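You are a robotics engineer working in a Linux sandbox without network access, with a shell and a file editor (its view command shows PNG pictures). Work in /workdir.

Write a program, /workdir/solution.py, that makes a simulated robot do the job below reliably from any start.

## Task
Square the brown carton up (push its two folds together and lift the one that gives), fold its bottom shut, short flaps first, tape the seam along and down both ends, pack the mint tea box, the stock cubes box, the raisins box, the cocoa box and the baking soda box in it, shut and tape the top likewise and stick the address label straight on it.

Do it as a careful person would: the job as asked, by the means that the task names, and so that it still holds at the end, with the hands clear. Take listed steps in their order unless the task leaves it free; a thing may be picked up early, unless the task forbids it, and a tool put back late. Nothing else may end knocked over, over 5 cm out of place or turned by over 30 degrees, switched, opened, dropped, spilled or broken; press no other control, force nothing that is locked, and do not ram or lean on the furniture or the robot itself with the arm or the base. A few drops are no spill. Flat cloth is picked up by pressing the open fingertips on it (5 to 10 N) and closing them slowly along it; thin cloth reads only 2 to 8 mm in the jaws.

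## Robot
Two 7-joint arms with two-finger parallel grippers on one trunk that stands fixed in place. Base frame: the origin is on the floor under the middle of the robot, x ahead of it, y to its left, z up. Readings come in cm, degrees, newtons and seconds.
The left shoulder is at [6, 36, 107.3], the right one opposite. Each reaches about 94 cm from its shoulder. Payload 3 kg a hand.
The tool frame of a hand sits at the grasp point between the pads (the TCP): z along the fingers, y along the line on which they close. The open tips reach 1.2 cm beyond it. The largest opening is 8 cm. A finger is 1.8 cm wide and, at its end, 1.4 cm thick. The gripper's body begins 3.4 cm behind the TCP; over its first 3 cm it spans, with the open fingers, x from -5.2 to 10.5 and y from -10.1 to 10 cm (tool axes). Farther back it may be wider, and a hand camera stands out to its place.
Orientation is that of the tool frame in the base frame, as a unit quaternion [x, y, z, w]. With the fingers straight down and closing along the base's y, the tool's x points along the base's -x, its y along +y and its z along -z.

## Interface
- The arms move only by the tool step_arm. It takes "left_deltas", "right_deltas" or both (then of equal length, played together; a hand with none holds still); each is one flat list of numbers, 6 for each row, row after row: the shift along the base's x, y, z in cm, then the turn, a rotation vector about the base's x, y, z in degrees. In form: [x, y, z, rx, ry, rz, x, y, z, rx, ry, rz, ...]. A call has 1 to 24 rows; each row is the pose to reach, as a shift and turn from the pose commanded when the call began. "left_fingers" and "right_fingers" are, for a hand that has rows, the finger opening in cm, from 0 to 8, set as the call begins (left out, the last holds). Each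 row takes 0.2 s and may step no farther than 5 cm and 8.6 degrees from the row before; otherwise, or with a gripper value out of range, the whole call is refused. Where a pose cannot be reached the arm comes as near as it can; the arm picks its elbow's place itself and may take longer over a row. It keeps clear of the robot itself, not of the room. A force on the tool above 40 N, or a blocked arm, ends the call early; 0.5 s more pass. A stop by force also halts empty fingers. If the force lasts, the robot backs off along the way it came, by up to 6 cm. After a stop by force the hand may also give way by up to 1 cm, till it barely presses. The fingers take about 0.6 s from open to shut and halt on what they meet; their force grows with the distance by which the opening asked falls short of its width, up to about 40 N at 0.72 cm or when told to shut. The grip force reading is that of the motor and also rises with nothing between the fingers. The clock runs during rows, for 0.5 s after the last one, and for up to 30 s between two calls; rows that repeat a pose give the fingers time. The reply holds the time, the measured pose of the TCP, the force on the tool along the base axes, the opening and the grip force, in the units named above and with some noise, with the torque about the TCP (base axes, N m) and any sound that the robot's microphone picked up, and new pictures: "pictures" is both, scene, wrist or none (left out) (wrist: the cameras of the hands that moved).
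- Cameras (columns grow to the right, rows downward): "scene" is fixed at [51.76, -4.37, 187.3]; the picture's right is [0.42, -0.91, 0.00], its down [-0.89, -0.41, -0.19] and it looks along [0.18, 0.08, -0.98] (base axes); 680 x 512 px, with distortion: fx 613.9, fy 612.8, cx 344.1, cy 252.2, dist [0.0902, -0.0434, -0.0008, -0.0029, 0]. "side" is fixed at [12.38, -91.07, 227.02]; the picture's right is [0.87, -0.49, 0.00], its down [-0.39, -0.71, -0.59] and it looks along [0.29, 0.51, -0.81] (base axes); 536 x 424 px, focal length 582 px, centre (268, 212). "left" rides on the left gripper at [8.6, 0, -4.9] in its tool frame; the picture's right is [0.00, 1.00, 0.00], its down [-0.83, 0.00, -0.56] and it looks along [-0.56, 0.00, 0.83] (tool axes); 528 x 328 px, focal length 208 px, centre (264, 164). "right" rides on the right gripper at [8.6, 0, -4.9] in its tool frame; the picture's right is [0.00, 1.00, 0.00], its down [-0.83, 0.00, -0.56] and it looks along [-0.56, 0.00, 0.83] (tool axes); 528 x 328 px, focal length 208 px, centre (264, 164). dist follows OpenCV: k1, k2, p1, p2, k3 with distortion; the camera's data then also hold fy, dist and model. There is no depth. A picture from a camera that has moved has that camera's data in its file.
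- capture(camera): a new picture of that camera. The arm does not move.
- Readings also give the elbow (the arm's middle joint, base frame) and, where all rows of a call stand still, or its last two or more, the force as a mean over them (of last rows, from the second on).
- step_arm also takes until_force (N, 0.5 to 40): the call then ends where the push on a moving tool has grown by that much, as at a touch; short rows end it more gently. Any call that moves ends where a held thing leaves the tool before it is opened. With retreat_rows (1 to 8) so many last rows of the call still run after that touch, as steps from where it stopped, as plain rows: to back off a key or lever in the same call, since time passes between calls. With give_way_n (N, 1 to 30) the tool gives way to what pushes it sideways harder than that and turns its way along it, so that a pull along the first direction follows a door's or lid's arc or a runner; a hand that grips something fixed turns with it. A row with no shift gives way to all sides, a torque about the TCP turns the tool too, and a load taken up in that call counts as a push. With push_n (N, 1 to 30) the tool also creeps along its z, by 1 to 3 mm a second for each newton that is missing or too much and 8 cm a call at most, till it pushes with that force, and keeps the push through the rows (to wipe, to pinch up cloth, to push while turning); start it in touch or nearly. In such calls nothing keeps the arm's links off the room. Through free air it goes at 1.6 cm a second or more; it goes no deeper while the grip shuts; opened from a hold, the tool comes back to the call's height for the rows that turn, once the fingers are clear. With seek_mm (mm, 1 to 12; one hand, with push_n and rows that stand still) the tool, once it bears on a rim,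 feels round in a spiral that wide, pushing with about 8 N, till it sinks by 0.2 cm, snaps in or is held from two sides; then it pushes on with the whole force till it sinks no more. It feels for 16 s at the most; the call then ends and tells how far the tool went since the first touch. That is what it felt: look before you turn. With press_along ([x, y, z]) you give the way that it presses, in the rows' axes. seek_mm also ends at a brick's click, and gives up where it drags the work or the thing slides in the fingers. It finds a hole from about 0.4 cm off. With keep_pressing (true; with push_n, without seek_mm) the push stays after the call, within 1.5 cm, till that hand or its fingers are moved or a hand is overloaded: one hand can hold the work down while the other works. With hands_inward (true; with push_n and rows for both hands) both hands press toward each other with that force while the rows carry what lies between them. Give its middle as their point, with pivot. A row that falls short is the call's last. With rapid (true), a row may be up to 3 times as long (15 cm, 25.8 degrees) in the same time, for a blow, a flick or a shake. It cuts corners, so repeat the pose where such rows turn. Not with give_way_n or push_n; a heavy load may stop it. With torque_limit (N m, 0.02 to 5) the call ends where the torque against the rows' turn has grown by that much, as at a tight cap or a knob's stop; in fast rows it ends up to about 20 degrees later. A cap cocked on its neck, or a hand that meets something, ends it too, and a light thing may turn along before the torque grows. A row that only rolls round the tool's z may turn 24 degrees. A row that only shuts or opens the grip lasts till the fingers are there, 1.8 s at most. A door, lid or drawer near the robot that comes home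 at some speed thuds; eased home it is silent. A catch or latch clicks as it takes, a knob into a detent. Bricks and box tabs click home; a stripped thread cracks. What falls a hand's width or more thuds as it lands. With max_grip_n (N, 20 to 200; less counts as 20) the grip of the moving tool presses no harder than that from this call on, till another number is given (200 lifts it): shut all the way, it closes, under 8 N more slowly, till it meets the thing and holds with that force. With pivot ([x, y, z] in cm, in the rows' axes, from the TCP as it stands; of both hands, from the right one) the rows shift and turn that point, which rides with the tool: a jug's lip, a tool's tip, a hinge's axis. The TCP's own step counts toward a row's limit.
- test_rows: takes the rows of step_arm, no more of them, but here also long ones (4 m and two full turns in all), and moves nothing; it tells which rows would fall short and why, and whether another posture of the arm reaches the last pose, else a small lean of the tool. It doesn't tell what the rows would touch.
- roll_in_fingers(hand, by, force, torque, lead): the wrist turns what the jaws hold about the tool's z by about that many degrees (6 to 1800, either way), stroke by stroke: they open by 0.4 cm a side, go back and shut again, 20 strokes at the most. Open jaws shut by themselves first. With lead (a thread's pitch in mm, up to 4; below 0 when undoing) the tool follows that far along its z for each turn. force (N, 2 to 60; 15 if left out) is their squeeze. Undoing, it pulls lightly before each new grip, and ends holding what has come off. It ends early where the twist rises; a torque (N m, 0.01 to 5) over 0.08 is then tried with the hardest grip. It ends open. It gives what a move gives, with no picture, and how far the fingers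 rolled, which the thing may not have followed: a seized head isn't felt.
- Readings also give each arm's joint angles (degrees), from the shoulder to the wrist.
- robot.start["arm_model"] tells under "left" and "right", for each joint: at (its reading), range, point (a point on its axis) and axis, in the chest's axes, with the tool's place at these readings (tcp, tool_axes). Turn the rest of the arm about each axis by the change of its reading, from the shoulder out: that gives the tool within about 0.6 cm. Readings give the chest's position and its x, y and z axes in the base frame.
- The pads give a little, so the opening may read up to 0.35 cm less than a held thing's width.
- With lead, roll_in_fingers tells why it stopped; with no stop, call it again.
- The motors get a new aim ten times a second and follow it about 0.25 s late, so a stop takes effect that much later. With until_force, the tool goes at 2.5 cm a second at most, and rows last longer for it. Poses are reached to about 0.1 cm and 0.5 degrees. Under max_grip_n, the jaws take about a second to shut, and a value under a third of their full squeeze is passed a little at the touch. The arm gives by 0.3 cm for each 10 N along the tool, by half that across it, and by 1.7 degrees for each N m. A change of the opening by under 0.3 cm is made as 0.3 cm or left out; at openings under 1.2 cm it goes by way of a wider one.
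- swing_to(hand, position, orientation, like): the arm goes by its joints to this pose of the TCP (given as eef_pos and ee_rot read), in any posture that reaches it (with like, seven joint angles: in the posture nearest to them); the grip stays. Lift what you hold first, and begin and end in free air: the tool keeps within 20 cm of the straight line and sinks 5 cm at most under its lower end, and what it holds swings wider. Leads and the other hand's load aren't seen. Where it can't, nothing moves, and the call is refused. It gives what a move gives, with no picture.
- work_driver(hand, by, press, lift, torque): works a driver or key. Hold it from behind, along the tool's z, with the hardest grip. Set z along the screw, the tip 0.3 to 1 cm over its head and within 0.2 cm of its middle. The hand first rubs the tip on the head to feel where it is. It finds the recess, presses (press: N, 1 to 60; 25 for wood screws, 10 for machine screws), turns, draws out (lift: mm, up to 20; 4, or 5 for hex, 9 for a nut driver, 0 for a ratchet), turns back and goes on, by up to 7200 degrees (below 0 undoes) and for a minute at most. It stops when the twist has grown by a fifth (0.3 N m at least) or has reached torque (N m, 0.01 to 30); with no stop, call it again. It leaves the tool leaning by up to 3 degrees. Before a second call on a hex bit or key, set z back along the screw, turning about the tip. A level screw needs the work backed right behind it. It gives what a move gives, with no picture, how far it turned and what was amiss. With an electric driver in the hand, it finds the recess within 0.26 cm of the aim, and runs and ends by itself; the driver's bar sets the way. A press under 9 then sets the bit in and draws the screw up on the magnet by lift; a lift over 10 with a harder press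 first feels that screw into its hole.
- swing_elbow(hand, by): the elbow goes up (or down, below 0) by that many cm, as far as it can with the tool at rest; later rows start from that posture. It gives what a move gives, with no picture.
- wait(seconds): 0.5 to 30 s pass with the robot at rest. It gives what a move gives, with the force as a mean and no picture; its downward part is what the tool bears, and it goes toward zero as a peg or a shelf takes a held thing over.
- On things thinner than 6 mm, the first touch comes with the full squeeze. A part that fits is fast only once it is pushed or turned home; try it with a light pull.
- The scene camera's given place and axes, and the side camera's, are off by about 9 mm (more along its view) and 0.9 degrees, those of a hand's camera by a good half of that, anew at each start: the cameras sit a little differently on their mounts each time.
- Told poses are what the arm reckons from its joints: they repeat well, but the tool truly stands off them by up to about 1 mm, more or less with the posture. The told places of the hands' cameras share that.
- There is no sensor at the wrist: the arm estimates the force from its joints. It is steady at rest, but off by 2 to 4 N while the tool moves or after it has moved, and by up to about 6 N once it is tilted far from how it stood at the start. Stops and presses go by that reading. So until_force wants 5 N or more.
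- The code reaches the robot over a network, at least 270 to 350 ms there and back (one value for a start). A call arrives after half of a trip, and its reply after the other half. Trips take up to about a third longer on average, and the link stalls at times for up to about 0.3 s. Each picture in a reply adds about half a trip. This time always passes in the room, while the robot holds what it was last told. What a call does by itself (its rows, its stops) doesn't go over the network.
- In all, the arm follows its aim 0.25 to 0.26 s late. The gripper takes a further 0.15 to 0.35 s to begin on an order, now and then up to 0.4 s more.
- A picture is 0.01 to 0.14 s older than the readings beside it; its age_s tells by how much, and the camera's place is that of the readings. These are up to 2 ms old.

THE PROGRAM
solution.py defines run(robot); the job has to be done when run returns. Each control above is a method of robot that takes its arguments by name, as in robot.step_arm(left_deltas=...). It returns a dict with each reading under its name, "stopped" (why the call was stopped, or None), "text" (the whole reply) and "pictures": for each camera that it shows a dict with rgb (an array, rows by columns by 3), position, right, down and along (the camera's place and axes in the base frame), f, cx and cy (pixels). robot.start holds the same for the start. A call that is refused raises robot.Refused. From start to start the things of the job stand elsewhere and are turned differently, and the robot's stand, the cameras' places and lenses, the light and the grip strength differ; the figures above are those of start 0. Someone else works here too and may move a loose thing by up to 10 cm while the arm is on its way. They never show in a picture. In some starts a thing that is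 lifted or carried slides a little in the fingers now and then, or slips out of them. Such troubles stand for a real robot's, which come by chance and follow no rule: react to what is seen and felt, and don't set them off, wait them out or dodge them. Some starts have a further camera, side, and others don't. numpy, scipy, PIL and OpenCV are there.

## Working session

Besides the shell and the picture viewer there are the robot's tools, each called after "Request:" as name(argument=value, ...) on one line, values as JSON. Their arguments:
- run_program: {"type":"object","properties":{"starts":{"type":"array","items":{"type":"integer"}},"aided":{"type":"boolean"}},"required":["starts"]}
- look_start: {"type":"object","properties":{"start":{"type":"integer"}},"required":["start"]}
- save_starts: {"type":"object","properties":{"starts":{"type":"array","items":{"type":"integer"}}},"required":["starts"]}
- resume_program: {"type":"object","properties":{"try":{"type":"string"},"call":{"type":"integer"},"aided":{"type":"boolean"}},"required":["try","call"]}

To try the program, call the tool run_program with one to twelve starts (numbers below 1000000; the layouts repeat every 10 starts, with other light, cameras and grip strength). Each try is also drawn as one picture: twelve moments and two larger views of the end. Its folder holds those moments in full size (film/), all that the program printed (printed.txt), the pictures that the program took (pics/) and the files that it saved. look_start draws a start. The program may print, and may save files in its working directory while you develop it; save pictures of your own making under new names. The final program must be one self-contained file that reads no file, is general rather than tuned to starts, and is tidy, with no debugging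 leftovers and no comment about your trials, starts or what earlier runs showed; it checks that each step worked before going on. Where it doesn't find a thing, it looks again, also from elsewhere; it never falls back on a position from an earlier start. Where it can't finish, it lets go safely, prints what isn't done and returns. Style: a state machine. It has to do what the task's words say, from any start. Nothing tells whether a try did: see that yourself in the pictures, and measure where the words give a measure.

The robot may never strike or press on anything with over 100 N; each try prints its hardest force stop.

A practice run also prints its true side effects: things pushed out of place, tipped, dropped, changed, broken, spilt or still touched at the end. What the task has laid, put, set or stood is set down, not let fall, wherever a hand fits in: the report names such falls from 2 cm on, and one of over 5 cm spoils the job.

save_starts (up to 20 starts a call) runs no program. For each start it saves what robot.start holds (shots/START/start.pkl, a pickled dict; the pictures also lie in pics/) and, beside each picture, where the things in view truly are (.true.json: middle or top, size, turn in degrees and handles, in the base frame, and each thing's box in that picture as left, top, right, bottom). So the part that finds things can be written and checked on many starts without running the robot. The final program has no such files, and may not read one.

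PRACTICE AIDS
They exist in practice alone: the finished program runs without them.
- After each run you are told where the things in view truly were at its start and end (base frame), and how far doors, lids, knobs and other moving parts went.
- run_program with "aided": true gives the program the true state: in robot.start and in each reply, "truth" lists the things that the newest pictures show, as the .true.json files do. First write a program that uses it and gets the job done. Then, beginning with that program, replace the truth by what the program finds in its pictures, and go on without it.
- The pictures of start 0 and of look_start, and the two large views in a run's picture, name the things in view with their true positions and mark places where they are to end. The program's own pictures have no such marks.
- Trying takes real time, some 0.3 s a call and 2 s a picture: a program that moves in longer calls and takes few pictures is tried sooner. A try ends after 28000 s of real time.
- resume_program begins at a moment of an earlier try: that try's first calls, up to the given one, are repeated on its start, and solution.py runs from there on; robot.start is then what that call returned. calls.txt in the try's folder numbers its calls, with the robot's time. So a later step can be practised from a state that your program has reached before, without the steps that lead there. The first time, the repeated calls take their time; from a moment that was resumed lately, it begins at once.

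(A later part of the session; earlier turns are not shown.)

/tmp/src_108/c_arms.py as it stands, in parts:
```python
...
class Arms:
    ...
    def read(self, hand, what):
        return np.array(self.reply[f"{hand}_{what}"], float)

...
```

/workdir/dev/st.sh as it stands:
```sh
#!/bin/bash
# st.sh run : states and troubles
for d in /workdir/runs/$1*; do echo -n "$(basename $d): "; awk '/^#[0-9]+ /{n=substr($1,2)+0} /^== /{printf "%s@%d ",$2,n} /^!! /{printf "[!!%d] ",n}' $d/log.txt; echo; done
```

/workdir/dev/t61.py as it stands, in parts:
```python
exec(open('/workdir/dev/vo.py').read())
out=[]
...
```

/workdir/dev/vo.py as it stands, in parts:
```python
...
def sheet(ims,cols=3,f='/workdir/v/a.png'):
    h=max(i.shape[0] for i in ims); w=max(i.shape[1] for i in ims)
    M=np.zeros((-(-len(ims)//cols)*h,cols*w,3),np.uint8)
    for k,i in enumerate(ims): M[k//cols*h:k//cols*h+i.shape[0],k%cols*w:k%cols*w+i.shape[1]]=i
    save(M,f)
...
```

Request:
run_program(starts=[91,93,100,101,102,103,104,105,106,107,108,109])

```text
start 91: the program ran to its end; ended at 1001 s after 444 calls; force stops 0; side effects: none; picture: runs/108_start91/film.png
truly, at the start (base frame, cm): mint tea box middle [83.2, 30.3, 76.0], turned 168.0 degrees; brown carton inside top [66.5, 15.5, 81.8], turned -90.0 degrees; stock cubes box middle [59.7, 45.1, 75.3], turned 111.0 degrees; raisins box middle [69.4, 36.4, 75.6], turned 167.0 degrees; cocoa box middle [82.6, 39.1, 76.0], turned 175.0 degrees; baking soda box middle [89.3, 21.3, 75.5], turned -49.0 degrees; address label middle [74.1, -33.5, 81.5], turned -95.0 degrees; brown carton left bottom flap middle [62.5, 19.0, 74.8], turned to 0.0 degrees (shut 90.0, open 0.0); brown carton back bottom flap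 middle [62.1, 0.5, 75.1], turned to 0.0 degrees (shut 90.0, open 0.0); brown carton right bottom flap middle [62.5, -3.0, 74.4], turned to -0.0 degrees (shut 90.0, open 0.0); brown carton front bottom flap middle [62.1, 15.5, 74.2], turned to 0.0 degrees (shut 90.0, open 0.0); brown carton left wall middle [71.0, 19.0, 74.8], turned to 2.0 degrees (shut 90.0, open 0.0); brown carton back wall middle [71.0, 0.5, 75.1], turned to 178.0 degrees (shut 90.0, open 0.0); brown carton right wall middle [71.0, -3.0, 74.4], turned to 2.0 degrees (shut 90.0, open 0.0)
truly, at the end (base frame, cm): brown carton middle [62.3, 12.0, 79.2], turned -12.0 degrees; mint tea box middle [61.7, 8.3, 76.3], turned 78.0 degrees; brown carton inside top [60.7, 4.4, 74.8], turned -12.0 degrees; stock cubes box middle [60.1, 0.7, 75.6], turned -102.0 degrees; cocoa box middle [61.8, 8.2, 80.3], turned -102.0 degrees; baking soda box middle [60.0, 0.3, 81.6], turned -102.0 degrees; address label middle [62.3, 7.7, 84.5], turned -102.0 degrees; brown carton left top flap middle [53.8, 6.0, 83.6], turned to 94.3 degrees (shut 90.0, open 0.0); brown carton left wall middle [50.1, 6.6, 79.2], turned to 87.5 degrees (shut 90.0, open 0.0); yellow ramekin middle [61.0, -48.0, 75.6], turned -90.0 degrees; brown carton front top flap middle [61.5, 8.2, 84.3], turned to 90.4 degrees (shut 90.0, open 0.0); drawer peg middle [59.0, -61.9, 78.9], turned -90.0 degrees
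truly, parts that move: brown carton left bottom flap turns from 90 (shut) to 0 (open) degrees: 0 at the start, 0 to 152.7 on the way, 89.7 at the end; brown carton back bottom flap turns from 90 (shut) to 0 (open) degrees: 0 at the start, -2.2 to 90.4 on the way, 90 at the end; brown carton right bottom flap turns from 90 (shut) to 0 (open) degrees: -0 at the start, -0 to 154.9 on the way, 90.3 at the end; brown carton front bottom flap turns from 90 (shut) to 0 (open) degrees: 0 at the start, -1.4 to 90.4 on the way, 90 at the end; brown carton left wall turns from 90 (shut) to 0 (open) degrees: 2 at the start, 2 to 135 on the way, 87.5 at the end; brown carton back wall turns from 90 (shut) to 0 (open) degrees: 178 at the start, 45 to 178 on the way, 92.5 at the end; brown carton right wall turns from 90 (shut) to 0 (open) degrees: 2 at the start, 2 to 135 on the way, 87.5 at the end; brown carton left top flap turns from 90 (shut) to 0 (open) degrees: 0 at the start, -38.2 to 156.3 on the way, 94.3 at the end
The carton is packed, taped and labelled.

start 93: the program ran to its end; ended at 1117 s after 500 calls; force stops 0; side effects: none; picture: runs/108_start93/film.png
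truly, at the start (base frame, cm): brown carton middle [71.0, 20.5, 74.2], turned -90.0 degrees; mint tea box middle [57.7, 35.3, 76.0], turned -165.0 degrees; brown carton inside top [66.5, 20.5, 81.8], turned -90.0 degrees; stock cubes box middle [62.7, 50.3, 75.3], turned -129.0 degrees; raisins box middle [88.7, 26.0, 75.6], turned -89.0 degrees; cocoa box middle [69.6, 39.8, 76.0], turned -124.0 degrees; baking soda box middle [84.0, 48.5, 75.5], turned -159.0 degrees; address label middle [61.5, -28.0, 81.5], turned -90.0 degrees; brown carton back bottom flap middle [62.1, 5.5, 75.1], turned to 0.0 degrees (shut 90.0, open 0.0); brown carton back wall middle [71.0, 5.5, 75.1], turned to 178.0 degrees (shut 90.0, open 0.0); green tape gun middle [72.9, -14.5, 76.9], turned 0.0 degrees; label feeder middle [64.1, -28.0, 77.7], turned -90.0 degrees; brown carton front bottom flap middle [62.1, 20.5, 74.2], turned to 0.0 degrees (shut 90.0, open 0.0); brown carton back top flap middle [79.9, 5.5, 75.1], turned to 0.0 degrees (shut 90.0, open 0.0); brown carton left bottom flap middle [62.5, 24.0, 74.8], turned to 0.0 degrees (shut 90.0, open 0.0); brown carton left wall middle [71.0, 24.0, 74.8], turned to 2.0 degrees (shut 90.0, open 0.0)
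truly, at the end (base frame, cm): brown carton middle [61.8, 13.9, 79.2], turned -5.0 degrees; mint tea box middle [61.7, 10.2, 76.3], turned -95.0 degrees; stock cubes box middle [61.2, 2.4, 75.6], turned -95.0 degrees; raisins box middle [61.1, 2.3, 78.5], turned 85.0 degrees; cocoa box middle [61.8, 10.0, 80.3], turned 85.0 degrees; baking soda box middle [61.1, 2.1, 81.6], turned 85.0 degrees; address label middle [61.7, 9.8, 84.5], turned -95.0 degrees; brown carton left top flap middle [54.2, 7.0, 83.5], turned to 96.1 degrees (shut 90.0, open 0.0); brown carton left wall middle [50.4, 7.2, 79.2], turned to 87.4 degrees (shut 90.0, open 0.0); label feeder middle [64.0, -28.0, 77.7], turned -90.0 degrees; yellow ramekin middle [61.0, -43.0, 75.6], turned -90.0 degrees; brown carton front top flap middle [61.5, 10.1, 84.3], turned to 90.4 degrees (shut 90.0, open 0.0); drawer peg middle [59.0, -56.9, 78.9], turned -90.0 degrees; drawer peg middle [59.0, -61.1, 78.9], turned -90.0 degrees
truly, parts that move: brown carton back bottom flap turns from 90 (shut) to 0 (open) degrees: 0 at the start, -2.3 to 90.4 on the way, 90 at the end; brown carton back wall turns from 90 (shut) to 0 (open) degrees: 178 at the start, 45 to 178 on the way, 92.6 at the end; brown carton front bottom flap turns from 90 (shut) to 0 (open) degrees: 0 at the start, -1.4 to 90.4 on the way, 90 at the end; brown carton back top flap turns from 90 (shut) to 0 (open) degrees: 0 at the start, -84.1 to 90.4 on the way, 90.3 at the end; brown carton left bottom flap turns from 90 (shut) to 0 (open) degrees: 0 at the start, 0 to 153.5 on the way, 89.8 at the end; brown carton left wall turns from 90 (shut) to 0 (open) degrees: 2 at the start, 2 to 135 on the way, 87.4 at the end; brown carton right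 wall turns from 90 (shut) to 0 (open) degrees: 2 at the start, 2 to 135 on the way, 87.4 at the end; brown carton right bottom flap turns from 90 (shut) to 0 (open) degrees: -0 at the start, -0 to 154.2 on the way, 90.1 at the end
make_room: a move ended early: stopped in row 3 (left hand): the held thing left the tool; the commanded pose is now the measured one
recover: the mint tea box has left the fingers
pack: a move ended early: stopped in row 6 (left hand): the held thing left the tool; the commanded pose is now the measured one
pack: a move ended early: stopped in row 13 (left hand): the held thing left the tool; the commanded pose is now the measured one
The carton is packed, taped and labelled.

start 100: the program ran to its end; ended at 1146 s after 491 calls; force stops 1, the hardest at 40 N; side effects: none; picture: runs/108_start100/film.png
truly, at the start (base frame, cm): brown carton middle [72.5, 9.3, 74.2], turned -103.0 degrees; mint tea box middle [76.3, 29.6, 76.0], turned 160.0 degrees; brown carton inside top [68.2, 10.3, 81.8], turned -103.0 degrees; stock cubes box middle [65.1, 37.7, 75.3], turned 131.0 degrees; raisins box middle [93.8, 38.0, 75.6], turned -46.0 degrees; cocoa box middle [76.9, 38.8, 76.0], turned 24.0 degrees; baking soda box middle [88.9, 29.0, 75.5], turned 17.0 degrees; address label middle [62.3, -39.7, 81.5], turned -101.0 degrees; brown carton right bottom flap middle [60.1, -6.9, 74.4], turned to -0.0 degrees (shut 90.0, open 0.0); brown carton back bottom flap middle [60.5, -3.4, 75.1], turned to 0.0 degrees (shut 90.0, open 0.0); brown carton back wall middle [69.1, -5.4, 75.1], turned to 178.0 degrees (shut 90.0, open 0.0); brown carton back top flap middle [77.8, -7.3, 75.1], turned to 0.0 degrees (shut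 90.0, open 0.0); brown carton front bottom flap middle [63.8, 11.2, 74.2], turned to 0.0 degrees (shut 90.0, open 0.0); brown carton left bottom flap middle [65.0, 14.6, 74.8], turned to 0.0 degrees (shut 90.0, open 0.0); label feeder middle [64.9, -40.1, 77.7], turned -101.0 degrees; green tape gun middle [80.2, -22.5, 76.9], turned -4.0 degrees
truly, at the end (base frame, cm): brown carton middle [68.1, 6.1, 79.2], turned -6.0 degrees; mint tea box middle [68.1, 2.3, 76.3], turned -96.0 degrees; brown carton inside top [67.3, -1.6, 74.8], turned -6.0 degrees; stock cubes box middle [67.3, -5.2, 75.6], turned -96.0 degrees; raisins box middle [67.3, -5.6, 78.5], turned -95.0 degrees; cocoa box middle [68.0, 2.3, 80.3], turned 84.0 degrees; baking soda box middle [67.4, -5.8, 81.6], turned -95.0 degrees; address label middle [67.2, 1.9, 84.5], turned -96.0 degrees; label feeder middle [64.7, -40.1, 77.7], turned -101.0 degrees
truly, parts that move: brown carton right bottom flap turns from 90 (shut) to 0 (open) degrees: -0 at the start, -0 to 153.6 on the way, 90 at the end; brown carton back bottom flap turns from 90 (shut) to 0 (open) degrees: 0 at the start, -2.3 to 90.4 on the way, 90 at the end; brown carton back wall turns from 90 (shut) to 0 (open) degrees: 178 at the start, 46.8 to 178 on the way, 92.6 at the end; brown carton back top flap turns from 90 (shut) to 0 (open) degrees: 0 at the start, -83.6 to 90.4 on the way, 90.1 at the end; brown carton front bottom flap turns from 90 (shut) to 0 (open) degrees: 0 at the start, -1.4 to 90.4 on the way, 90 at the end; brown carton left bottom flap turns from 90 (shut) to 0 (open) degrees: 0 at the start, 0 to 154.6 on the way, 90.4 at the end; brown carton left wall turns from 90 (shut) to 0 (open) degrees: 2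 at the start, 2 to 133.2 on the way, 87.4 at the end; brown carton right wall turns from 90 (shut) to 0 (open) degrees: 2 at the start, 2 to 133.2 on the way, 87.4 at the end
pack: the fingers do not get round the raisins box
pack: the fingers do not get round the raisins box
pack: a move ended early: out of reach
The carton is packed, taped and labelled.

start 101: the program ran to its end; ended at 1070 s after 488 calls; force stops 0; side effects: none; picture: runs/108_start101/film.png
truly, at the start (base frame, cm): brown carton middle [71.0, 15.5, 74.2], turned -90.0 degrees; mint tea box middle [83.2, 30.3, 76.0], turned 168.0 degrees; brown carton inside top [66.5, 15.5, 81.8], turned -90.0 degrees; stock cubes box middle [59.7, 45.1, 75.3], turned 111.0 degrees; raisins box middle [69.4, 36.4, 75.6], turned 167.0 degrees; cocoa box middle [82.6, 39.1, 76.0], turned 175.0 degrees; baking soda box middle [89.3, 21.3, 75.5], turned -49.0 degrees; address label middle [74.1, -33.5, 81.5], turned -95.0 degrees; brown carton back bottom flap middle [62.1, 0.5, 75.1], turned to 0.0 degrees (shut 90.0, open 0.0); brown carton left bottom flap middle [62.5, 19.0, 74.8], turned to 0.0 degrees (shut 90.0, open 0.0); brown carton back wall middle [71.0, 0.5, 75.1], turned to 178.0 degrees (shut 90.0, open 0.0); green tape gun middle [70.5, -17.2, 76.9], turned -7.0 degrees; brown carton front bottom flap middle [62.1, 15.5, 74.2], turned to 0.0 degrees (shut 90.0, open 0.0); brown carton left wall middle [71.0, 19.0, 74.8], turned to 2.0 degrees (shut 90.0, open 0.0); brown carton back top flap middle [79.9, 0.5, 75.1], turned to 0.0 degrees (shut 90.0, open 0.0)
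truly, at the end (base frame, cm): brown carton middle [62.6, 11.8, 79.2], turned -12.0 degrees; mint tea box middle [62.5, 8.0, 76.3], turned 78.0 degrees; brown carton inside top [61.0, 4.3, 74.8], turned -12.0 degrees; stock cubes box middle [60.8, 0.4, 75.6], turned 78.0 degrees; raisins box middle [60.8, 0.2, 78.5], turned -102.0 degrees; cocoa box middle [62.4, 7.9, 80.3], turned -102.0 degrees; baking soda box middle [60.8, 0.1, 81.6], turned -102.0 degrees; address label middle [61.4, 7.9, 84.5], turned -102.0 degrees; brown carton left top flap middle [54.2, 5.9, 83.7], turned to 92.9 degrees (shut 90.0, open 0.0); brown carton left wall middle [50.4, 6.5, 79.2], turned to 87.5 degrees (shut 90.0, open 0.0); yellow ramekin middle [61.0, -48.0, 75.6], turned -90.0 degrees; brown carton front top flap middle [61.8, 8.1, 84.3], turned to 90.4 degrees (shut 90.0, open 0.0); drawer peg middle [59.0, -61.9, 78.9], turned -90.0 degrees
truly, parts that move: brown carton back bottom flap turns from 90 (shut) to 0 (open) degrees: 0 at the start, -2.2 to 90.4 on the way, 90 at the end; brown carton left bottom flap turns from 90 (shut) to 0 (open) degrees: 0 at the start, 0 to 152.7 on the way, 89.7 at the end; brown carton back wall turns from 90 (shut) to 0 (open) degrees: 178 at the start, 45 to 178 on the way, 92.5 at the end; brown carton front bottom flap turns from 90 (shut) to 0 (open) degrees: 0 at the start, -1.4 to 90.4 on the way, 90 at the end; brown carton left wall turns from 90 (shut) to 0 (open) degrees: 2 at the start, 2 to 135 on the way, 87.5 at the end; brown carton back top flap turns from 90 (shut) to 0 (open) degrees: 0 at the start, -85.2 to 90.4 on the way, 90.2 at the end; brown carton left top flap turns from 90 (shut) to 0 (open) degrees: 0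 at the start, -39.4 to 154 on the way, 92.9 at the end; brown carton right bottom flap turns from 90 (shut) to 0 (open) degrees: -0 at the start, -0 to 155.5 on the way, 90.6 at the end
pack: a move ended early: stopped in row 12 (left hand): the held thing left the tool; the commanded pose is now the measured one
pack: a move ended early: stopped in row 12 (left hand): the held thing left the tool; the commanded pose is now the measured one
The carton is packed, taped and labelled.

start 102: the program ran to its end; ended at 1284 s after 568 calls; force stops 1, the hardest at 40 N; side effects: none; picture: runs/108_start102/film.png
truly, at the start (base frame, cm): brown carton middle [67.9, -2.0, 74.2], turned -70.0 degrees; mint tea box middle [75.6, 26.7, 76.0], turned -86.0 degrees; brown carton inside top [63.7, -3.5, 81.8], turned -70.0 degrees; stock cubes box middle [63.5, 16.4, 75.3], turned -5.0 degrees; raisins box middle [65.0, 30.9, 75.6], turned 44.0 degrees; cocoa box middle [92.5, 30.8, 76.0], turned 11.0 degrees; baking soda box middle [88.5, 19.9, 75.5], turned 106.0 degrees; address label middle [65.4, -49.0, 81.5], turned -90.0 degrees; brown carton back bottom flap middle [64.6, -19.1, 75.1], turned to 0.0 degrees (shut 90.0, open 0.0); brown carton right bottom flap middle [66.2, -22.3, 74.4], turned to -0.0 degrees (shut 90.0, open 0.0); brown carton back wall middle [73.0, -16.1, 75.1], turned to 178.0 degrees (shut 90.0, open 0.0); brown carton front bottom flap middle [59.5, -5.0, 74.2], turned to 0.0 degrees (shut 90.0, open 0.0); brown carton left bottom flap middle [58.7, -1.6, 74.8], turned to 0.0 degrees (shut 90.0, open 0.0); brown carton back top flap middle [81.3, -13.0, 75.1], turned to 0.0 degrees (shut 90.0, open 0.0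); brown carton left wall middle [66.7, 1.3, 74.8], turned to 2.0 degrees (shut 90.0, open 0.0); green tape gun middle [78.1, -33.3, 76.9], turned -2.0 degrees
truly, at the end (base frame, cm): brown carton middle [67.5, 5.0, 79.2], turned -7.0 degrees; mint tea box middle [67.3, 1.3, 76.3], turned -97.0 degrees; brown carton inside top [66.6, -2.6, 74.8], turned -7.0 degrees; stock cubes box middle [66.4, -6.5, 75.6], turned -97.0 degrees; raisins box middle [66.3, -6.7, 78.5], turned 83.0 degrees; cocoa box middle [67.3, 1.2, 80.3], turned 83.0 degrees; baking soda box middle [66.5, -6.9, 81.6], turned 83.0 degrees; address label middle [67.2, 0.8, 84.5], turned -97.0 degrees
truly, parts that move: brown carton back bottom flap turns from 90 (shut) to 0 (open) degrees: 0 at the start, -2.3 to 90.4 on the way, 90 at the end; brown carton right bottom flap turns from 90 (shut) to 0 (open) degrees: -0 at the start, -0 to 151.8 on the way, 89.7 at the end; brown carton back wall turns from 90 (shut) to 0 (open) degrees: 178 at the start, 45 to 178 on the way, 92.5 at the end; brown carton front bottom flap turns from 90 (shut) to 0 (open) degrees: 0 at the start, -1.5 to 90.4 on the way, 90 at the end; brown carton left bottom flap turns from 90 (shut) to 0 (open) degrees: 0 at the start, 0 to 156.6 on the way, 91.3 at the end; brown carton back top flap turns from 90 (shut) to 0 (open) degrees: 0 at the start, -84.1 to 90.4 on the way, 90.2 at the end; brown carton left wall turns from 90 (shut) to 0 (open) degrees: 2 at the start, 2 to 135 on the way, 87.5 at the end; brown carton left top flap turns from 90 (shut) to 0 (open) degrees: 0 at the start, -36.8 to 154.9 on the way, 93.6 at the end
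pack: a move ended early: stopped in row 3 (left hand): the held thing left the tool; the commanded pose is now the measured one
check_tape: tape is missing
start_tape: the gun has slid in the fingers
recover: a move ended early: stopped in row 21 (right hand): the force on the tool passed its limit at 40 N (the readings are from after the stop); the commanded pose is now the measured one
The carton is packed, taped and labelled.

start 103: the program ran to its end; ended at 1100 s after 468 calls; force stops 0; side effects: none; picture: runs/108_start103/film.png
truly, at the start (base frame, cm): brown carton middle [71.0, 20.5, 74.2], turned -90.0 degrees; mint tea box middle [57.7, 35.3, 76.0], turned -165.0 degrees; brown carton inside top [66.5, 20.5, 81.8], turned -90.0 degrees; stock cubes box middle [62.7, 50.3, 75.3], turned -129.0 degrees; raisins box middle [88.7, 26.0, 75.6], turned -89.0 degrees; cocoa box middle [69.6, 39.8, 76.0], turned -124.0 degrees; baking soda box middle [84.0, 48.5, 75.5], turned -159.0 degrees; address label middle [61.5, -28.0, 81.5], turned -90.0 degrees; brown carton back bottom flap middle [62.1, 5.5, 75.1], turned to 0.0 degrees (shut 90.0, open 0.0); brown carton back wall middle [71.0, 5.5, 75.1], turned to 178.0 degrees (shut 90.0, open 0.0); green tape gun middle [72.9, -14.5, 76.9], turned 0.0 degrees; brown carton back top flap middle [79.9, 5.5, 75.1], turned to 0.0 degrees (shut 90.0, open 0.0); brown carton front bottom flap middle [62.1, 20.5, 74.2], turned to 0.0 degrees (shut 90.0, open 0.0); brown carton left bottom flap middle [62.5, 24.0, 74.8], turned to 0.0 degrees (shut 90.0, open 0.0); brown carton left wall middle [71.0, 24.0, 74.8], turned to 2.0 degrees (shut 90.0, open 0.0); label feeder middle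 [64.1, -28.0, 77.7], turned -90.0 degrees
truly, at the end (base frame, cm): brown carton middle [62.4, 13.4, 79.2], turned -11.0 degrees; mint tea box middle [62.0, 9.7, 76.3], turned -102.0 degrees; stock cubes box middle [60.4, 2.2, 75.6], turned -102.0 degrees; raisins box middle [60.5, 1.8, 78.5], turned 78.0 degrees; cocoa box middle [62.0, 9.5, 80.3], turned 78.0 degrees; baking soda box middle [60.4, 1.7, 81.6], turned 79.0 degrees; address label middle [61.6, 9.1, 84.5], turned -102.0 degrees; brown carton left top flap middle [54.0, 7.4, 83.6], turned to 94.3 degrees (shut 90.0, open 0.0); brown carton left wall middle [50.2, 8.0, 79.2], turned to 87.5 degrees (shut 90.0, open 0.0); label feeder middle [64.1, -28.0, 77.7], turned -90.0 degrees; yellow ramekin middle [61.0, -43.0, 75.6], turned -90.0 degrees; brown carton front top flap middle [61.6, 9.7, 84.3], turned to 90.3 degrees (shut 90.0, open 0.0); drawer peg middle [59.0, -56.9, 78.9], turned -90.0 degrees; drawer peg middle [59.0, -61.1, 78.9], turned -90.0 degrees; brown carton left bottom flap middle [54.0, 7.4, 74.5], turned to 89.7 degrees (shut 90.0, open 0.0)
truly, parts that move: brown carton back bottom flap turns from 90 (shut) to 0 (open) degrees: 0 at the start, -2.2 to 90.4 on the way, 90 at the end; brown carton back wall turns from 90 (shut) to 0 (open) degrees: 178 at the start, 45 to 178 on the way, 92.5 at the end; brown carton back top flap turns from 90 (shut) to 0 (open) degrees: 0 at the start, -85 to 90.4 on the way, 90.2 at the end; brown carton front bottom flap turns from 90 (shut) to 0 (open) degrees: 0 at the start, -1.4 to 90.3 on the way, 90 at the end; brown carton left bottom flap turns from 90 (shut) to 0 (open) degrees: 0 at the start, 0 to 151 on the way, 89.7 at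 the end; brown carton left wall turns from 90 (shut) to 0 (open) degrees: 2 at the start, 2 to 135 on the way, 87.5 at the end; brown carton right bottom flap turns from 90 (shut) to 0 (open) degrees: -0 at the start, -0 to 156.2 on the way, 91.1 at the end; brown carton right wall turns from 90 (shut) to 0 (open) degrees: 2 at the start, 2 to 135 on the way, 87.4 at the end
The carton is packed, taped and labelled.

start 104: the program ran to its end; ended at 1133 s after 488 calls; force stops 0; side effects: none; picture: runs/108_start104/film.png
truly, at the start (base frame, cm): brown carton middle [65.6, 15.8, 74.2], turned -94.0 degrees; mint tea box middle [86.2, 22.9, 76.0], turned 31.0 degrees; brown carton inside top [61.2, 16.1, 81.8], turned -94.0 degrees; stock cubes box middle [67.4, 44.1, 75.3], turned -78.0 degrees; raisins box middle [84.2, 9.3, 75.6], turned 16.0 degrees; cocoa box middle [78.7, 45.8, 76.0], turned -113.0 degrees; baking soda box middle [91.5, 34.9, 75.5], turned -95.0 degrees; address label middle [61.5, -33.0, 81.5], turned -90.0 degrees; brown carton back bottom flap middle [55.6, 1.5, 75.1], turned to 0.0 degrees (shut 90.0, open 0.0); brown carton left bottom flap middle [57.4, 19.9, 74.8], turned to 0.0 degrees (shut 90.0, open 0.0); brown carton back wall middle [64.5, 0.8, 75.1], turned to 178.0 degrees (shut 90.0, open 0.0); brown carton front bottom flap middle [56.8, 16.5, 74.2], turned to 0.0 degrees (shut 90.0, open 0.0); brown carton left wall middle [65.9, 19.3, 74.8], turned to 2.0 degrees (shut 90.0, open 0.0); brown carton back top flap middle [73.4, 0.2, 75.1], turned to 0.0 degrees (shut 90.0, open 0.0); brown carton left top flap middle [74.4, 18.6, 74.8], turned to 0.0 degrees (shut 90.0, open 0.0); green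 tape gun middle [72.9, -19.5, 76.9], turned 0.0 degrees
truly, at the end (base frame, cm): brown carton middle [64.1, 8.5, 79.2], turned -11.0 degrees; mint tea box middle [63.9, 4.7, 76.4], turned 79.0 degrees; brown carton inside top [62.6, 0.9, 74.8], turned -11.0 degrees; stock cubes box middle [62.4, -3.0, 75.6], turned 80.0 degrees; raisins box middle [62.4, -3.2, 78.5], turned 79.0 degrees; cocoa box middle [63.9, 4.7, 80.3], turned -101.0 degrees; baking soda box middle [62.4, -3.3, 81.6], turned 79.0 degrees; address label middle [64.3, 4.2, 84.5], turned -101.0 degrees; label feeder middle [64.1, -33.0, 77.7], turned -90.0 degrees; yellow ramekin middle [61.0, -48.0, 75.6], turned -90.0 degrees; brown carton left top flap middle [55.7, 2.4, 83.7], turned to 93.8 degrees (shut 90.0, open 0.0); brown carton left wall middle [52.0, 3.0, 79.2], turned to 87.5 degrees (shut 90.0, open 0.0)
truly, parts that move: brown carton back bottom flap turns from 90 (shut) to 0 (open) degrees: 0 at the start, -2.6 to 90.4 on the way, 90 at the end; brown carton left bottom flap turns from 90 (shut) to 0 (open) degrees: 0 at the start, 0 to 153.4 on the way, 89.7 at the end; brown carton back wall turns from 90 (shut) to 0 (open) degrees: 178 at the start, 45 to 178 on the way, 92.5 at the end; brown carton front bottom flap turns from 90 (shut) to 0 (open) degrees: 0 at the start, -1.4 to 90.4 on the way, 90 at the end; brown carton left wall turns from 90 (shut) to 0 (open) degrees: 2 at the start, 2 to 135 on the way, 87.5 at the end; brown carton back top flap turns from 90 (shut) to 0 (open) degrees: 0 at the start, -84.5 to 90.4 on the way, 90.2 at the end; brown carton left top flap turns from 90 (shut) to 0 (open) degrees: 0 at the start, -38.5 to 155.4 on the way, 93.8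 at the end; brown carton front top flap turns from 90 (shut) to 0 (open) degrees: 0 at the start, -84.2 to 90.4 on the way, 90.4 at the end
pack: the mint tea box is not in the fingers
The carton is packed, taped and labelled.

start 105: the program ran to its end; ended at 1065 s after 474 calls; force stops 0; side effects: none; picture: runs/108_start105/film.png
truly, at the start (base frame, cm): brown carton middle [71.0, 10.5, 74.2], turned -90.0 degrees; mint tea box middle [62.8, 29.2, 76.0], turned 9.0 degrees; brown carton inside top [66.5, 10.5, 81.8], turned -90.0 degrees; stock cubes box middle [54.2, 34.7, 75.3], turned 86.0 degrees; raisins box middle [75.8, 28.9, 75.6], turned 68.0 degrees; cocoa box middle [81.0, 42.4, 76.0], turned 73.0 degrees; baking soda box middle [87.4, 31.5, 75.5], turned -64.0 degrees; address label middle [61.5, -38.0, 81.5], turned -90.0 degrees; brown carton left bottom flap middle [62.5, 14.0, 74.8], turned to 0.0 degrees (shut 90.0, open 0.0); brown carton front bottom flap middle [62.1, 10.5, 74.2], turned to 0.0 degrees (shut 90.0, open 0.0); brown carton left wall middle [71.0, 14.0, 74.8], turned to 2.0 degrees (shut 90.0, open 0.0); brown carton back bottom flap middle [62.1, -4.5, 75.1], turned to 0.0 degrees (shut 90.0, open 0.0); brown carton right bottom flap middle [62.5, -8.0, 74.4], turned to -0.0 degrees (shut 90.0, open 0.0); brown carton left top flap middle [79.5, 14.0, 74.8], turned to 0.0 degrees (shut 90.0, open 0.0); brown carton back wall middle [71.0, -4.5, 75.1], turned to 178.0 degrees (shut 90.0, open 0.0); brown carton right wall middle [71.0, -8.0, 74.4], turned to 2.0 degrees (shut 90.0, open 0.0)
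truly, at the end (base frame, cm): brown carton middle [64.8, 6.7, 79.2], turned -11.0 degrees; mint tea box middle [64.5, 3.0, 76.3], turned -101.0 degrees; brown carton inside top [63.3, -0.8, 74.8], turned -11.0 degrees; stock cubes box middle [62.9, -4.7, 75.6], turned -101.0 degrees; raisins box middle [62.8, -4.9, 78.5], turned 79.0 degrees; cocoa box middle [64.4, 3.0, 80.3], turned 79.0 degrees; baking soda box middle [62.8, -5.0, 81.6], turned -101.0 degrees; address label middle [64.0, 2.6, 84.5], turned -101.0 degrees; label feeder middle [64.1, -38.0, 77.7], turned -90.0 degrees; yellow ramekin middle [61.0, -53.0, 75.6], turned -90.0 degrees
truly, parts that move: brown carton left bottom flap turns from 90 (shut) to 0 (open) degrees: 0 at the start, 0 to 152.2 on the way, 89.7 at the end; brown carton front bottom flap turns from 90 (shut) to 0 (open) degrees: 0 at the start, -1.4 to 90.4 on the way, 90 at the end; brown carton left wall turns from 90 (shut) to 0 (open) degrees: 2 at the start, 2 to 135 on the way, 87.5 at the end; brown carton back bottom flap turns from 90 (shut) to 0 (open) degrees: 0 at the start, -2.2 to 90.4 on the way, 90 at the end; brown carton right bottom flap turns from 90 (shut) to 0 (open) degrees: -0 at the start, -0 to 155.6 on the way, 90.6 at the end; brown carton left top flap turns from 90 (shut) to 0 (open) degrees: 0 at the start, -38.7 to 157 on the way, 94.9 at the end; brown carton back wall turns from 90 (shut) to 0 (open) degrees: 178 at the start, 45 to 178 on the way, 92.5 at the end; brown carton right wall turns from 90 (shut) to 0 (open) degrees: 2 at the start, 2 to 135 on the way, 87.5 at the end
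pack: the cocoa box is not in the fingers
The carton is packed, taped and labelled.

start 106: the program ran to its end; ended at 1065 s after 477 calls; force stops 0; side effects: none; picture: runs/108_start106/film.png
truly, at the start (base frame, cm): brown carton middle [64.7, 11.6, 74.2], turned -82.0 degrees; mint tea box middle [60.7, 31.1, 76.0], turned 122.0 degrees; brown carton inside top [60.3, 11.0, 81.8], turned -82.0 degrees; stock cubes box middle [58.1, 41.6, 75.3], turned -165.0 degrees; raisins box middle [73.4, 32.3, 75.6], turned 95.0 degrees; cocoa box middle [70.2, 41.3, 76.0], turned -153.0 degrees; baking soda box middle [86.9, 29.4, 75.5], turned 37.0 degrees; address label middle [63.2, -39.3, 81.5], turned -84.0 degrees; brown carton back bottom flap middle [58.1, -4.5, 75.1], turned to 0.0 degrees (shut 90.0, open 0.0); brown carton front bottom flap middle [55.9, 10.4, 74.2], turned to 0.0 degrees (shut 90.0, open 0.0); brown carton left bottom flap middle [55.8, 13.9, 74.8], turned to 0.0 degrees (shut 90.0, open 0.0); brown carton back wall middle [66.9, -3.2, 75.1], turned to 178.0 degrees (shut 90.0, open 0.0); brown carton left wall middle [64.2, 15.1, 74.8], turned to 2.0 degrees (shut 90.0, open 0.0); brown carton left top flap middle [72.6, 16.3, 74.8], turned to 0.0 degrees (shut 90.0, open 0.0)
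truly, at the end (base frame, cm): brown carton middle [65.6, 5.2, 79.2], turned -5.0 degrees; mint tea box middle [65.7, 1.5, 76.3], turned 85.0 degrees; brown carton inside top [65.0, -2.4, 74.8], turned -5.0 degrees; stock cubes box middle [64.9, -6.4, 75.6], turned 85.0 degrees; raisins box middle [64.9, -6.6, 78.5], turned -95.0 degrees; cocoa box middle [65.6, 1.4, 80.3], turned 84.0 degrees; baking soda box middle [65.0, -6.6, 81.6], turned -95.0 degrees; address label middle [66.7, 0.8, 84.5], turned -96.0 degrees; label feeder middle [65.8, -39.1, 77.7], turned -84.0 degrees; yellow ramekin middle [61.0, -53.0, 75.6], turned -90.0 degrees
truly, parts that move: brown carton back bottom flap turns from 90 (shut) to 0 (open) degrees: 0 at the start, -2.3 to 90.4 on the way, 90 at the end; brown carton front bottom flap turns from 90 (shut) to 0 (open) degrees: 0 at the start, -1.4 to 90.4 on the way, 90 at the end; brown carton left bottom flap turns from 90 (shut) to 0 (open) degrees: 0 at the start, 0 to 153.3 on the way, 89.7 at the end; brown carton back wall turns from 90 (shut) to 0 (open) degrees: 178 at the start, 45 to 178 on the way, 92.5 at the end; brown carton left wall turns from 90 (shut) to 0 (open) degrees: 2 at the start, 2 to 135 on the way, 87.5 at the end; brown carton left top flap turns from 90 (shut) to 0 (open) degrees: 0 at the start, -39.6 to 156 on the way, 94.3 at the end; brown carton back top flap turns from 90 (shut) to 0 (open) degrees: 0 at the start, -84.7 to 90.4 on the way, 90.3 at the end; brown carton right bottom flap turns from 90 (shut) to 0 (open) degrees: -0 at the start, -0 to 156.5 on the way, 91.2 at the end
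The carton is packed, taped and labelled.

start 107: the program ran to its end; ended at 1171 s after 518 calls; force stops 0; side effects: none; picture: runs/108_start107/film.png
truly, at the start (base frame, cm): brown carton middle [68.4, 10.9, 74.2], turned -78.0 degrees; mint tea box middle [63.6, 31.1, 76.0], turned 95.0 degrees; brown carton inside top [64.0, 10.0, 81.8], turned -78.0 degrees; stock cubes box middle [92.8, 29.0, 75.3], turned 89.0 degrees; raisins box middle [77.1, 30.0, 75.6], turned 73.0 degrees; cocoa box middle [74.3, 39.8, 76.0], turned -95.0 degrees; baking soda box middle [92.9, 38.8, 75.5], turned -155.0 degrees; address label middle [66.5, -39.2, 81.5], turned -99.0 degrees; brown carton back bottom flap middle [62.7, -5.6, 75.1], turned to 0.0 degrees (shut 90.0, open 0.0); brown carton left bottom flap middle [59.3, 12.6, 74.8], turned to 0.0 degrees (shut 90.0, open 0.0); brown carton left wall middle [67.7, 14.3, 74.8], turned to 2.0 degrees (shut 90.0, open 0.0); brown carton front bottom flap middle [59.7, 9.1, 74.2], turned to 0.0 degrees (shut 90.0, open 0.0); brown carton left top flap middle [76.0, 16.1, 74.8], turned to 0.0 degrees (shut 90.0, open 0.0); brown carton back wall middle [71.4, -3.8, 75.1], turned to 178.0 degrees (shut 90.0, open 0.0); brown carton front top flap middle [77.1, 12.7, 74.2], turned to 0.0 degrees (shut 90.0, open 0.0); brown carton back top flap middle [80.1, -2.0, 75.1], turned to 0.0 degrees (shut 90.0, open 0.0)
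truly, at the end (base frame, cm): brown carton middle [67.4, 6.5, 79.2], turned -12.0 degrees; mint tea box middle [67.1, 2.7, 76.4], turned 78.0 degrees; brown carton inside top [65.9, -1.0, 74.8], turned -12.0 degrees; stock cubes box middle [65.5, -4.8, 75.6], turned -102.0 degrees; raisins box middle [65.4, -5.1, 78.5], turned 78.0 degrees; cocoa box middle [67.1, 2.8, 80.3], turned -102.0 degrees; baking soda box middle [65.4, -5.2, 81.6], turned 78.0 degrees; address label middle [66.8, 2.4, 84.5], turned -102.0 degrees; label feeder middle [69.1, -39.6, 77.7], turned -99.0 degrees
truly, parts that move: brown carton back bottom flap turns from 90 (shut) to 0 (open) degrees: 0 at the start, -2.4 to 90.4 on the way, 90 at the end; brown carton left bottom flap turns from 90 (shut) to 0 (open) degrees: 0 at the start, 0 to 155 on the way, 90.5 at the end; brown carton left wall turns from 90 (shut) to 0 (open) degrees: 2 at the start, 2 to 135 on the way, 87.5 at the end; brown carton front bottom flap turns from 90 (shut) to 0 (open) degrees: 0 at the start, -1.4 to 90.4 on the way, 90 at the end; brown carton left top flap turns from 90 (shut) to 0 (open) degrees: 0 at the start, -38.7 to 157.2 on the way, 95.1 at the end; brown carton back wall turns from 90 (shut) to 0 (open) degrees: 178 at the start, 45 to 178 on the way, 92.5 at the end; brown carton front top flap turns from 90 (shut) to 0 (open) degrees: 0 at the start, -83.6 to 90.4 on the way, 90.4 at the end; brown carton back top flap turns from 90 (shut) to 0 (open) degrees: 0 at the start, -84.4 to 90.3 on the way, 90.2 at the end
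start_tape: the tape does not stick
fold_short_flaps: a move ended early: out of reach
The carton is packed, taped and labelled.

start 108: the program ran to its end; ended at 1238 s after 525 calls; force stops 0; side effects: none; picture: runs/108_start108/film.png
truly, at the start (base frame, cm): brown carton middle [71.0, 10.5, 74.2], turned -90.0 degrees; mint tea box middle [67.2, 27.9, 76.0], turned 135.0 degrees; brown carton inside top [66.6, 10.5, 81.8], turned -90.0 degrees; stock cubes box middle [90.6, 25.7, 75.3], turned 81.0 degrees; raisins box middle [58.2, 30.1, 75.6], turned -82.0 degrees; cocoa box middle [71.9, 39.6, 76.0], turned -143.0 degrees; baking soda box middle [55.1, 16.6, 75.5], turned 72.0 degrees; address label middle [66.9, -38.9, 81.5], turned -106.0 degrees; brown carton back bottom flap middle [62.1, -4.5, 75.1], turned to 0.0 degrees (shut 90.0, open 0.0); brown carton back wall middle [71.0, -4.5, 75.1], turned to 178.0 degrees (shut 90.0, open 0.0); green tape gun middle [77.3, -21.5, 76.9], turned -2.0 degrees; brown carton left bottom flap middle [62.5, 14.0, 74.8], turned to 0.0 degrees (shut 90.0, open 0.0); brown carton front bottom flap middle [62.1, 10.5, 74.2], turned to 0.0 degrees (shut 90.0, open 0.0); label feeder middle [69.4, -39.7, 77.7], turned -106.0 degrees; brown carton back top flap middle [79.9, -4.5, 75.1], turned to 0.0 degrees (shut 90.0, open 0.0); brown carton left wall middle [71.0, 14.0, 74.8], turned to 2.0 degrees (shut 90.0, open 0.0)
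truly, at the end (base frame, cm): brown carton middle [65.8, 6.5, 79.2], turned -5.0 degrees; mint tea box middle [66.0, 2.7, 76.3], turned 84.0 degrees; brown carton inside top [65.1, -1.2, 74.8], turned -5.0 degrees; stock cubes box middle [65.1, -5.1, 75.6], turned 84.0 degrees; raisins box middle [65.2, -5.3, 78.5], turned 84.0 degrees; cocoa box middle [65.9, 2.7, 80.3], turned 84.0 degrees; baking soda box middle [65.2, -5.4, 81.6], turned -95.0 degrees; address label middle [65.0, 2.4, 84.5], turned -96.0 degrees; yellow ramekin middle [61.0, -53.0, 75.6], turned -90.0 degrees; label feeder middle [69.3, -39.6, 77.7], turned -106.0 degrees
truly, parts that move: brown carton back bottom flap turns from 90 (shut) to 0 (open) degrees: 0 at the start, -2.3 to 90.4 on the way, 90 at the end; brown carton back wall turns from 90 (shut) to 0 (open) degrees: 178 at the start, 45 to 178 on the way, 92.6 at the end; brown carton left bottom flap turns from 90 (shut) to 0 (open) degrees: 0 at the start, 0 to 153.1 on the way, 89.7 at the end; brown carton front bottom flap turns from 90 (shut) to 0 (open) degrees: 0 at the start, -1.4 to 90.4 on the way, 90 at the end; brown carton back top flap turns from 90 (shut) to 0 (open) degrees: 0 at the start, -84.6 to 90.4 on the way, 90.2 at the end; brown carton left wall turns from 90 (shut) to 0 (open) degrees: 2 at the start, 2 to 135 on the way, 87.4 at the end; brown carton right bottom flap turns from 90 (shut) to 0 (open) degrees: -0 at the start, -0 to 156.2 on the way, 91.2 at the end; brown carton right wall turns from 90 (shut) to 0 (open) degrees: 2 at the start, 2 to 135 on the way, 87.4 at the end
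make_room: a move ended early: stopped in row 12 (left hand): the held thing left the tool; the commanded pose is now the measured one
start_tape: a move ended early: stopped in row 6 (right hand): the held thing left the tool; the commanded pose is now the measured one
pack: the fingers do not get round the mint tea box
start_tape: the gun has slid in the fingers
The carton is packed, taped and labelled.

start 109: the program ran to its end; ended at 1064 s after 466 calls; force stops 1, the hardest at 40 N; side effects: none; picture: runs/108_start109/film.png
truly, at the start (base frame, cm): brown carton middle [71.0, 5.5, 74.2], turned -90.0 degrees; mint tea box middle [88.3, 26.6, 76.0], turned 0.0 degrees; brown carton inside top [66.5, 5.5, 81.8], turned -90.0 degrees; stock cubes box middle [63.3, 37.8, 75.3], turned -98.0 degrees; raisins box middle [73.5, 26.0, 75.6], turned -38.0 degrees; cocoa box middle [83.9, 36.7, 76.0], turned -64.0 degrees; baking soda box middle [89.7, 19.0, 75.5], turned -88.0 degrees; address label middle [61.5, -43.0, 81.5], turned -90.0 degrees; brown carton back bottom flap middle [62.1, -9.5, 75.1], turned to 0.0 degrees (shut 90.0, open 0.0); brown carton back wall middle [71.0, -9.5, 75.1], turned to 178.0 degrees (shut 90.0, open 0.0); green tape gun middle [72.9, -29.5, 76.9], turned 0.0 degrees; label feeder middle [64.1, -43.0, 77.7], turned -90.0 degrees; brown carton front bottom flap middle [62.1, 5.5, 74.2], turned to 0.0 degrees (shut 90.0, open 0.0); brown carton back top flap middle [79.9, -9.5, 75.1], turned to 0.0 degrees (shut 90.0, open 0.0); brown carton left bottom flap middle [62.5, 9.0, 74.8], turned to 0.0 degrees (shut 90.0, open 0.0); brown carton left wall middle [71.0, 9.0, 74.8], turned to 2.0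 degrees (shut 90.0, open 0.0)
truly, at the end (base frame, cm): brown carton middle [66.7, 5.7, 79.2], turned -13.0 degrees; mint tea box middle [66.1, 2.0, 76.4], turned 77.0 degrees; brown carton inside top [65.0, -1.8, 74.8], turned -13.0 degrees; stock cubes box middle [64.4, -5.6, 75.6], turned 77.0 degrees; raisins box middle [64.3, -5.8, 78.5], turned 77.0 degrees; cocoa box middle [66.2, 2.0, 80.4], turned 77.0 degrees; baking soda box middle [64.3, -5.9, 81.6], turned 77.0 degrees; address label middle [65.9, 1.7, 84.5], turned -103.0 degrees; label feeder middle [64.1, -43.0, 77.7], turned -90.0 degrees
truly, parts that move: brown carton back bottom flap turns from 90 (shut) to 0 (open) degrees: 0 at the start, -2.3 to 90.4 on the way, 90 at the end; brown carton back wall turns from 90 (shut) to 0 (open) degrees: 178 at the start, 45 to 178 on the way, 92.5 at the end; brown carton front bottom flap turns from 90 (shut) to 0 (open) degrees: 0 at the start, -1.4 to 90.4 on the way, 90 at the end; brown carton back top flap turns from 90 (shut) to 0 (open) degrees: 0 at the start, -85 to 90.4 on the way, 90.3 at the end; brown carton left bottom flap turns from 90 (shut) to 0 (open) degrees: 0 at the start, 0 to 153.3 on the way, 89.7 at the end; brown carton left wall turns from 90 (shut) to 0 (open) degrees: 2 at the start, 2 to 135 on the way, 87.5 at the end; brown carton right bottom flap turns from 90 (shut) to 0 (open) degrees: -0 at the start, -0 to 155.8 on the way, 90.9 at the end; brown carton right wall turns from 90 (shut) to 0 (open) degrees: 2 at the start, 2 to 135 on the way, 87.5 at the end
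The carton is packed, taped and labelled.
```

```bash
cd /workdir; cat > dev/ends.py <<'EOF'
import sys,glob,numpy as np,cv2,pickle
exec(open('/workdir/dev/vo.py').read())
run=sys.argv[1]; ims=[]
for d in sorted(glob.glob(f'/workdir/runs/{run}_start*'),key=lambda s:int(s.split('start')[1])):
    row=[]
    fs=sorted(glob.glob(d+'/pics/*_left.png'))[-1:]+sorted(glob.glob(d+'/pics/*_right.png'))[-1:]
    for f in fs:
        im=np.asarray(Image.open(f).convert('RGB'))[:250,90:440].copy(); cv2.putText(im,d.split('start')[1],(5,20),0,0.7,(255,255,0),2); ims.append(im)
sheet(ims,6)
EOF
python3 dev/ends.py 108; for s in 100 102 107 108 109; do dev/st.sh 108_start$s | tr '\n' ' ' | sed 's/survey.*stand_up/…/' ; echo; done; grep -h "passed its limit" runs/108_start{100,102,109}/log.txt | cut -c1-220
```

```text
108_start100: …@57 fold_short_flaps@76 fold_long_flaps@91 take_gun@102 start_tape@110 tape_seam@124 end_tape@134 return_gun@145 check_tape@150 turn_over@160 check_turn@174 spread_flaps@182 pack@211 pack@227 pack@244 pack@251 [!!256] recover@256 find_box@258 pack@264 [!!268] recover@268 find_box@270 pack@276 [!!286] recover@286 find_box@291 pack@297 pack@314 pack@317 pack@339 pack@357 fold_short_flaps@361 fold_long_flaps@376 take_gun@388 start_tape@396 tape_seam@410 end_tape@420 return_gun@431 check_tape@436 take_label@447 lay_label@460 press_label@470  
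108_start102: …@51 fold_short_flaps@70 fold_long_flaps@80 take_gun@91 start_tape@107 tape_seam@122 end_tape@132 return_gun@143 check_tape@154 turn_over@164 check_turn@178 spread_flaps@186 pack@210 pack@226 pack@243 pack@259 pack@276 [!!283] recover@283 find_box@285 pack@291 pack@308 fold_short_flaps@312 fold_long_flaps@322 take_gun@334 start_tape@350 tape_seam@365 end_tape@375 return_gun@386 check_tape@397 [!!407] recover@407 take_gun@412 start_tape@429 [!!441] recover@441 [!!443] recover@443 find_gun@453 take_gun@459 start_tape@467 tape_seam@482 end_tape@492 return_gun@503 check_tape@514 take_label@525 lay_label@538 press_label@548  
108_start107: …@41 fold_short_flaps@60 fold_long_flaps@70 take_gun@81 start_tape@97 [!!120] recover@120 find_gun@131 take_gun@137 start_tape@145 tape_seam@159 end_tape@169 return_gun@180 check_tape@191 turn_over@202 check_turn@216 spread_flaps@224 pack@243 pack@259 pack@266 pack@277 pack@294 pack@310 pack@327 pack@345 fold_short_flaps@349 [!!353] recover@353 fold_short_flaps@364 fold_long_flaps@374 take_gun@386 start_tape@418 tape_seam@432 end_tape@442 return_gun@453 check_tape@464 take_label@474 lay_label@487 press_label@497  
108_start108: …@66 fold_short_flaps@85 fold_long_flaps@95 take_gun@106 start_tape@122 [!!123] recover@123 find_gun@129 take_gun@135 start_tape@152 tape_seam@167 end_tape@177 return_gun@188 check_tape@199 turn_over@209 check_turn@223 spread_flaps@231 pack@250 [!!254] recover@254 find_box@256 pack@262 pack@278 pack@288 pack@305 pack@323 pack@340 pack@358 fold_short_flaps@362 fold_long_flaps@372 take_gun@384 start_tape@392 [!!404] recover@404 find_gun@415 take_gun@421 start_tape@429 tape_seam@443 end_tape@453 return_gun@464 check_tape@469 take_label@479 lay_label@492 press_label@501  
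108_start109: …@41 fold_short_flaps@60 fold_long_flaps@70 take_gun@81 start_tape@97 tape_seam@112 end_tape@122 return_gun@133 check_tape@144 turn_over@155 check_turn@169 spread_flaps@177 pack@201 pack@208 pack@231 pack@248 pack@258 pack@275 pack@292 pack@304 pack@322 fold_short_flaps@326 fold_long_flaps@336 take_gun@348 start_tape@364 tape_seam@379 end_tape@389 return_gun@400 check_tape@411 take_label@421 lay_label@434 press_label@445  
#454 step_arm right_fingers=1.4 t=1065.3 |r n=4 p=[ 58.  -38.9  82.8] F=[-0.7 -0.6  2.1] M=[-0.15, -0.18, 0.46] o=1.47 q=[-14, 26, 21, 144, 40, -24, -118] stops so far: 1, the hardest at 40 N ; stopped in row 4 (right ha
#443 step_arm  t=994.6 |r n=21 p=[ 71.9 -34.6  78.3] F=[ 3.2  2.  -1.8] M=[-0.34, 0.28, -0.1] o=2.21 q=[15, 49, -16, 88, 15, 56, -7] stops so far: 1, the hardest at 40 N ; stopped in row 21 (right hand): the force on the
!! a move ended early: stopped in row 21 (right hand): the force on the tool passed its limit at 40 N (the readings are from after the stop); the commanded pose is now the measured one
#431 step_arm right_fingers=0.0 t=985.9 |r n=4 p=[ 57.6 -43.2  84.2] F=[-0.1 -0.7  4.3] M=[0.17, 0.14, 0.06] o=0.03 q=[4, 24, -23, 143, -48, -23, -55] stops so far: 1, the hardest at 40 N ; stopped in row 2 (right hand):
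```

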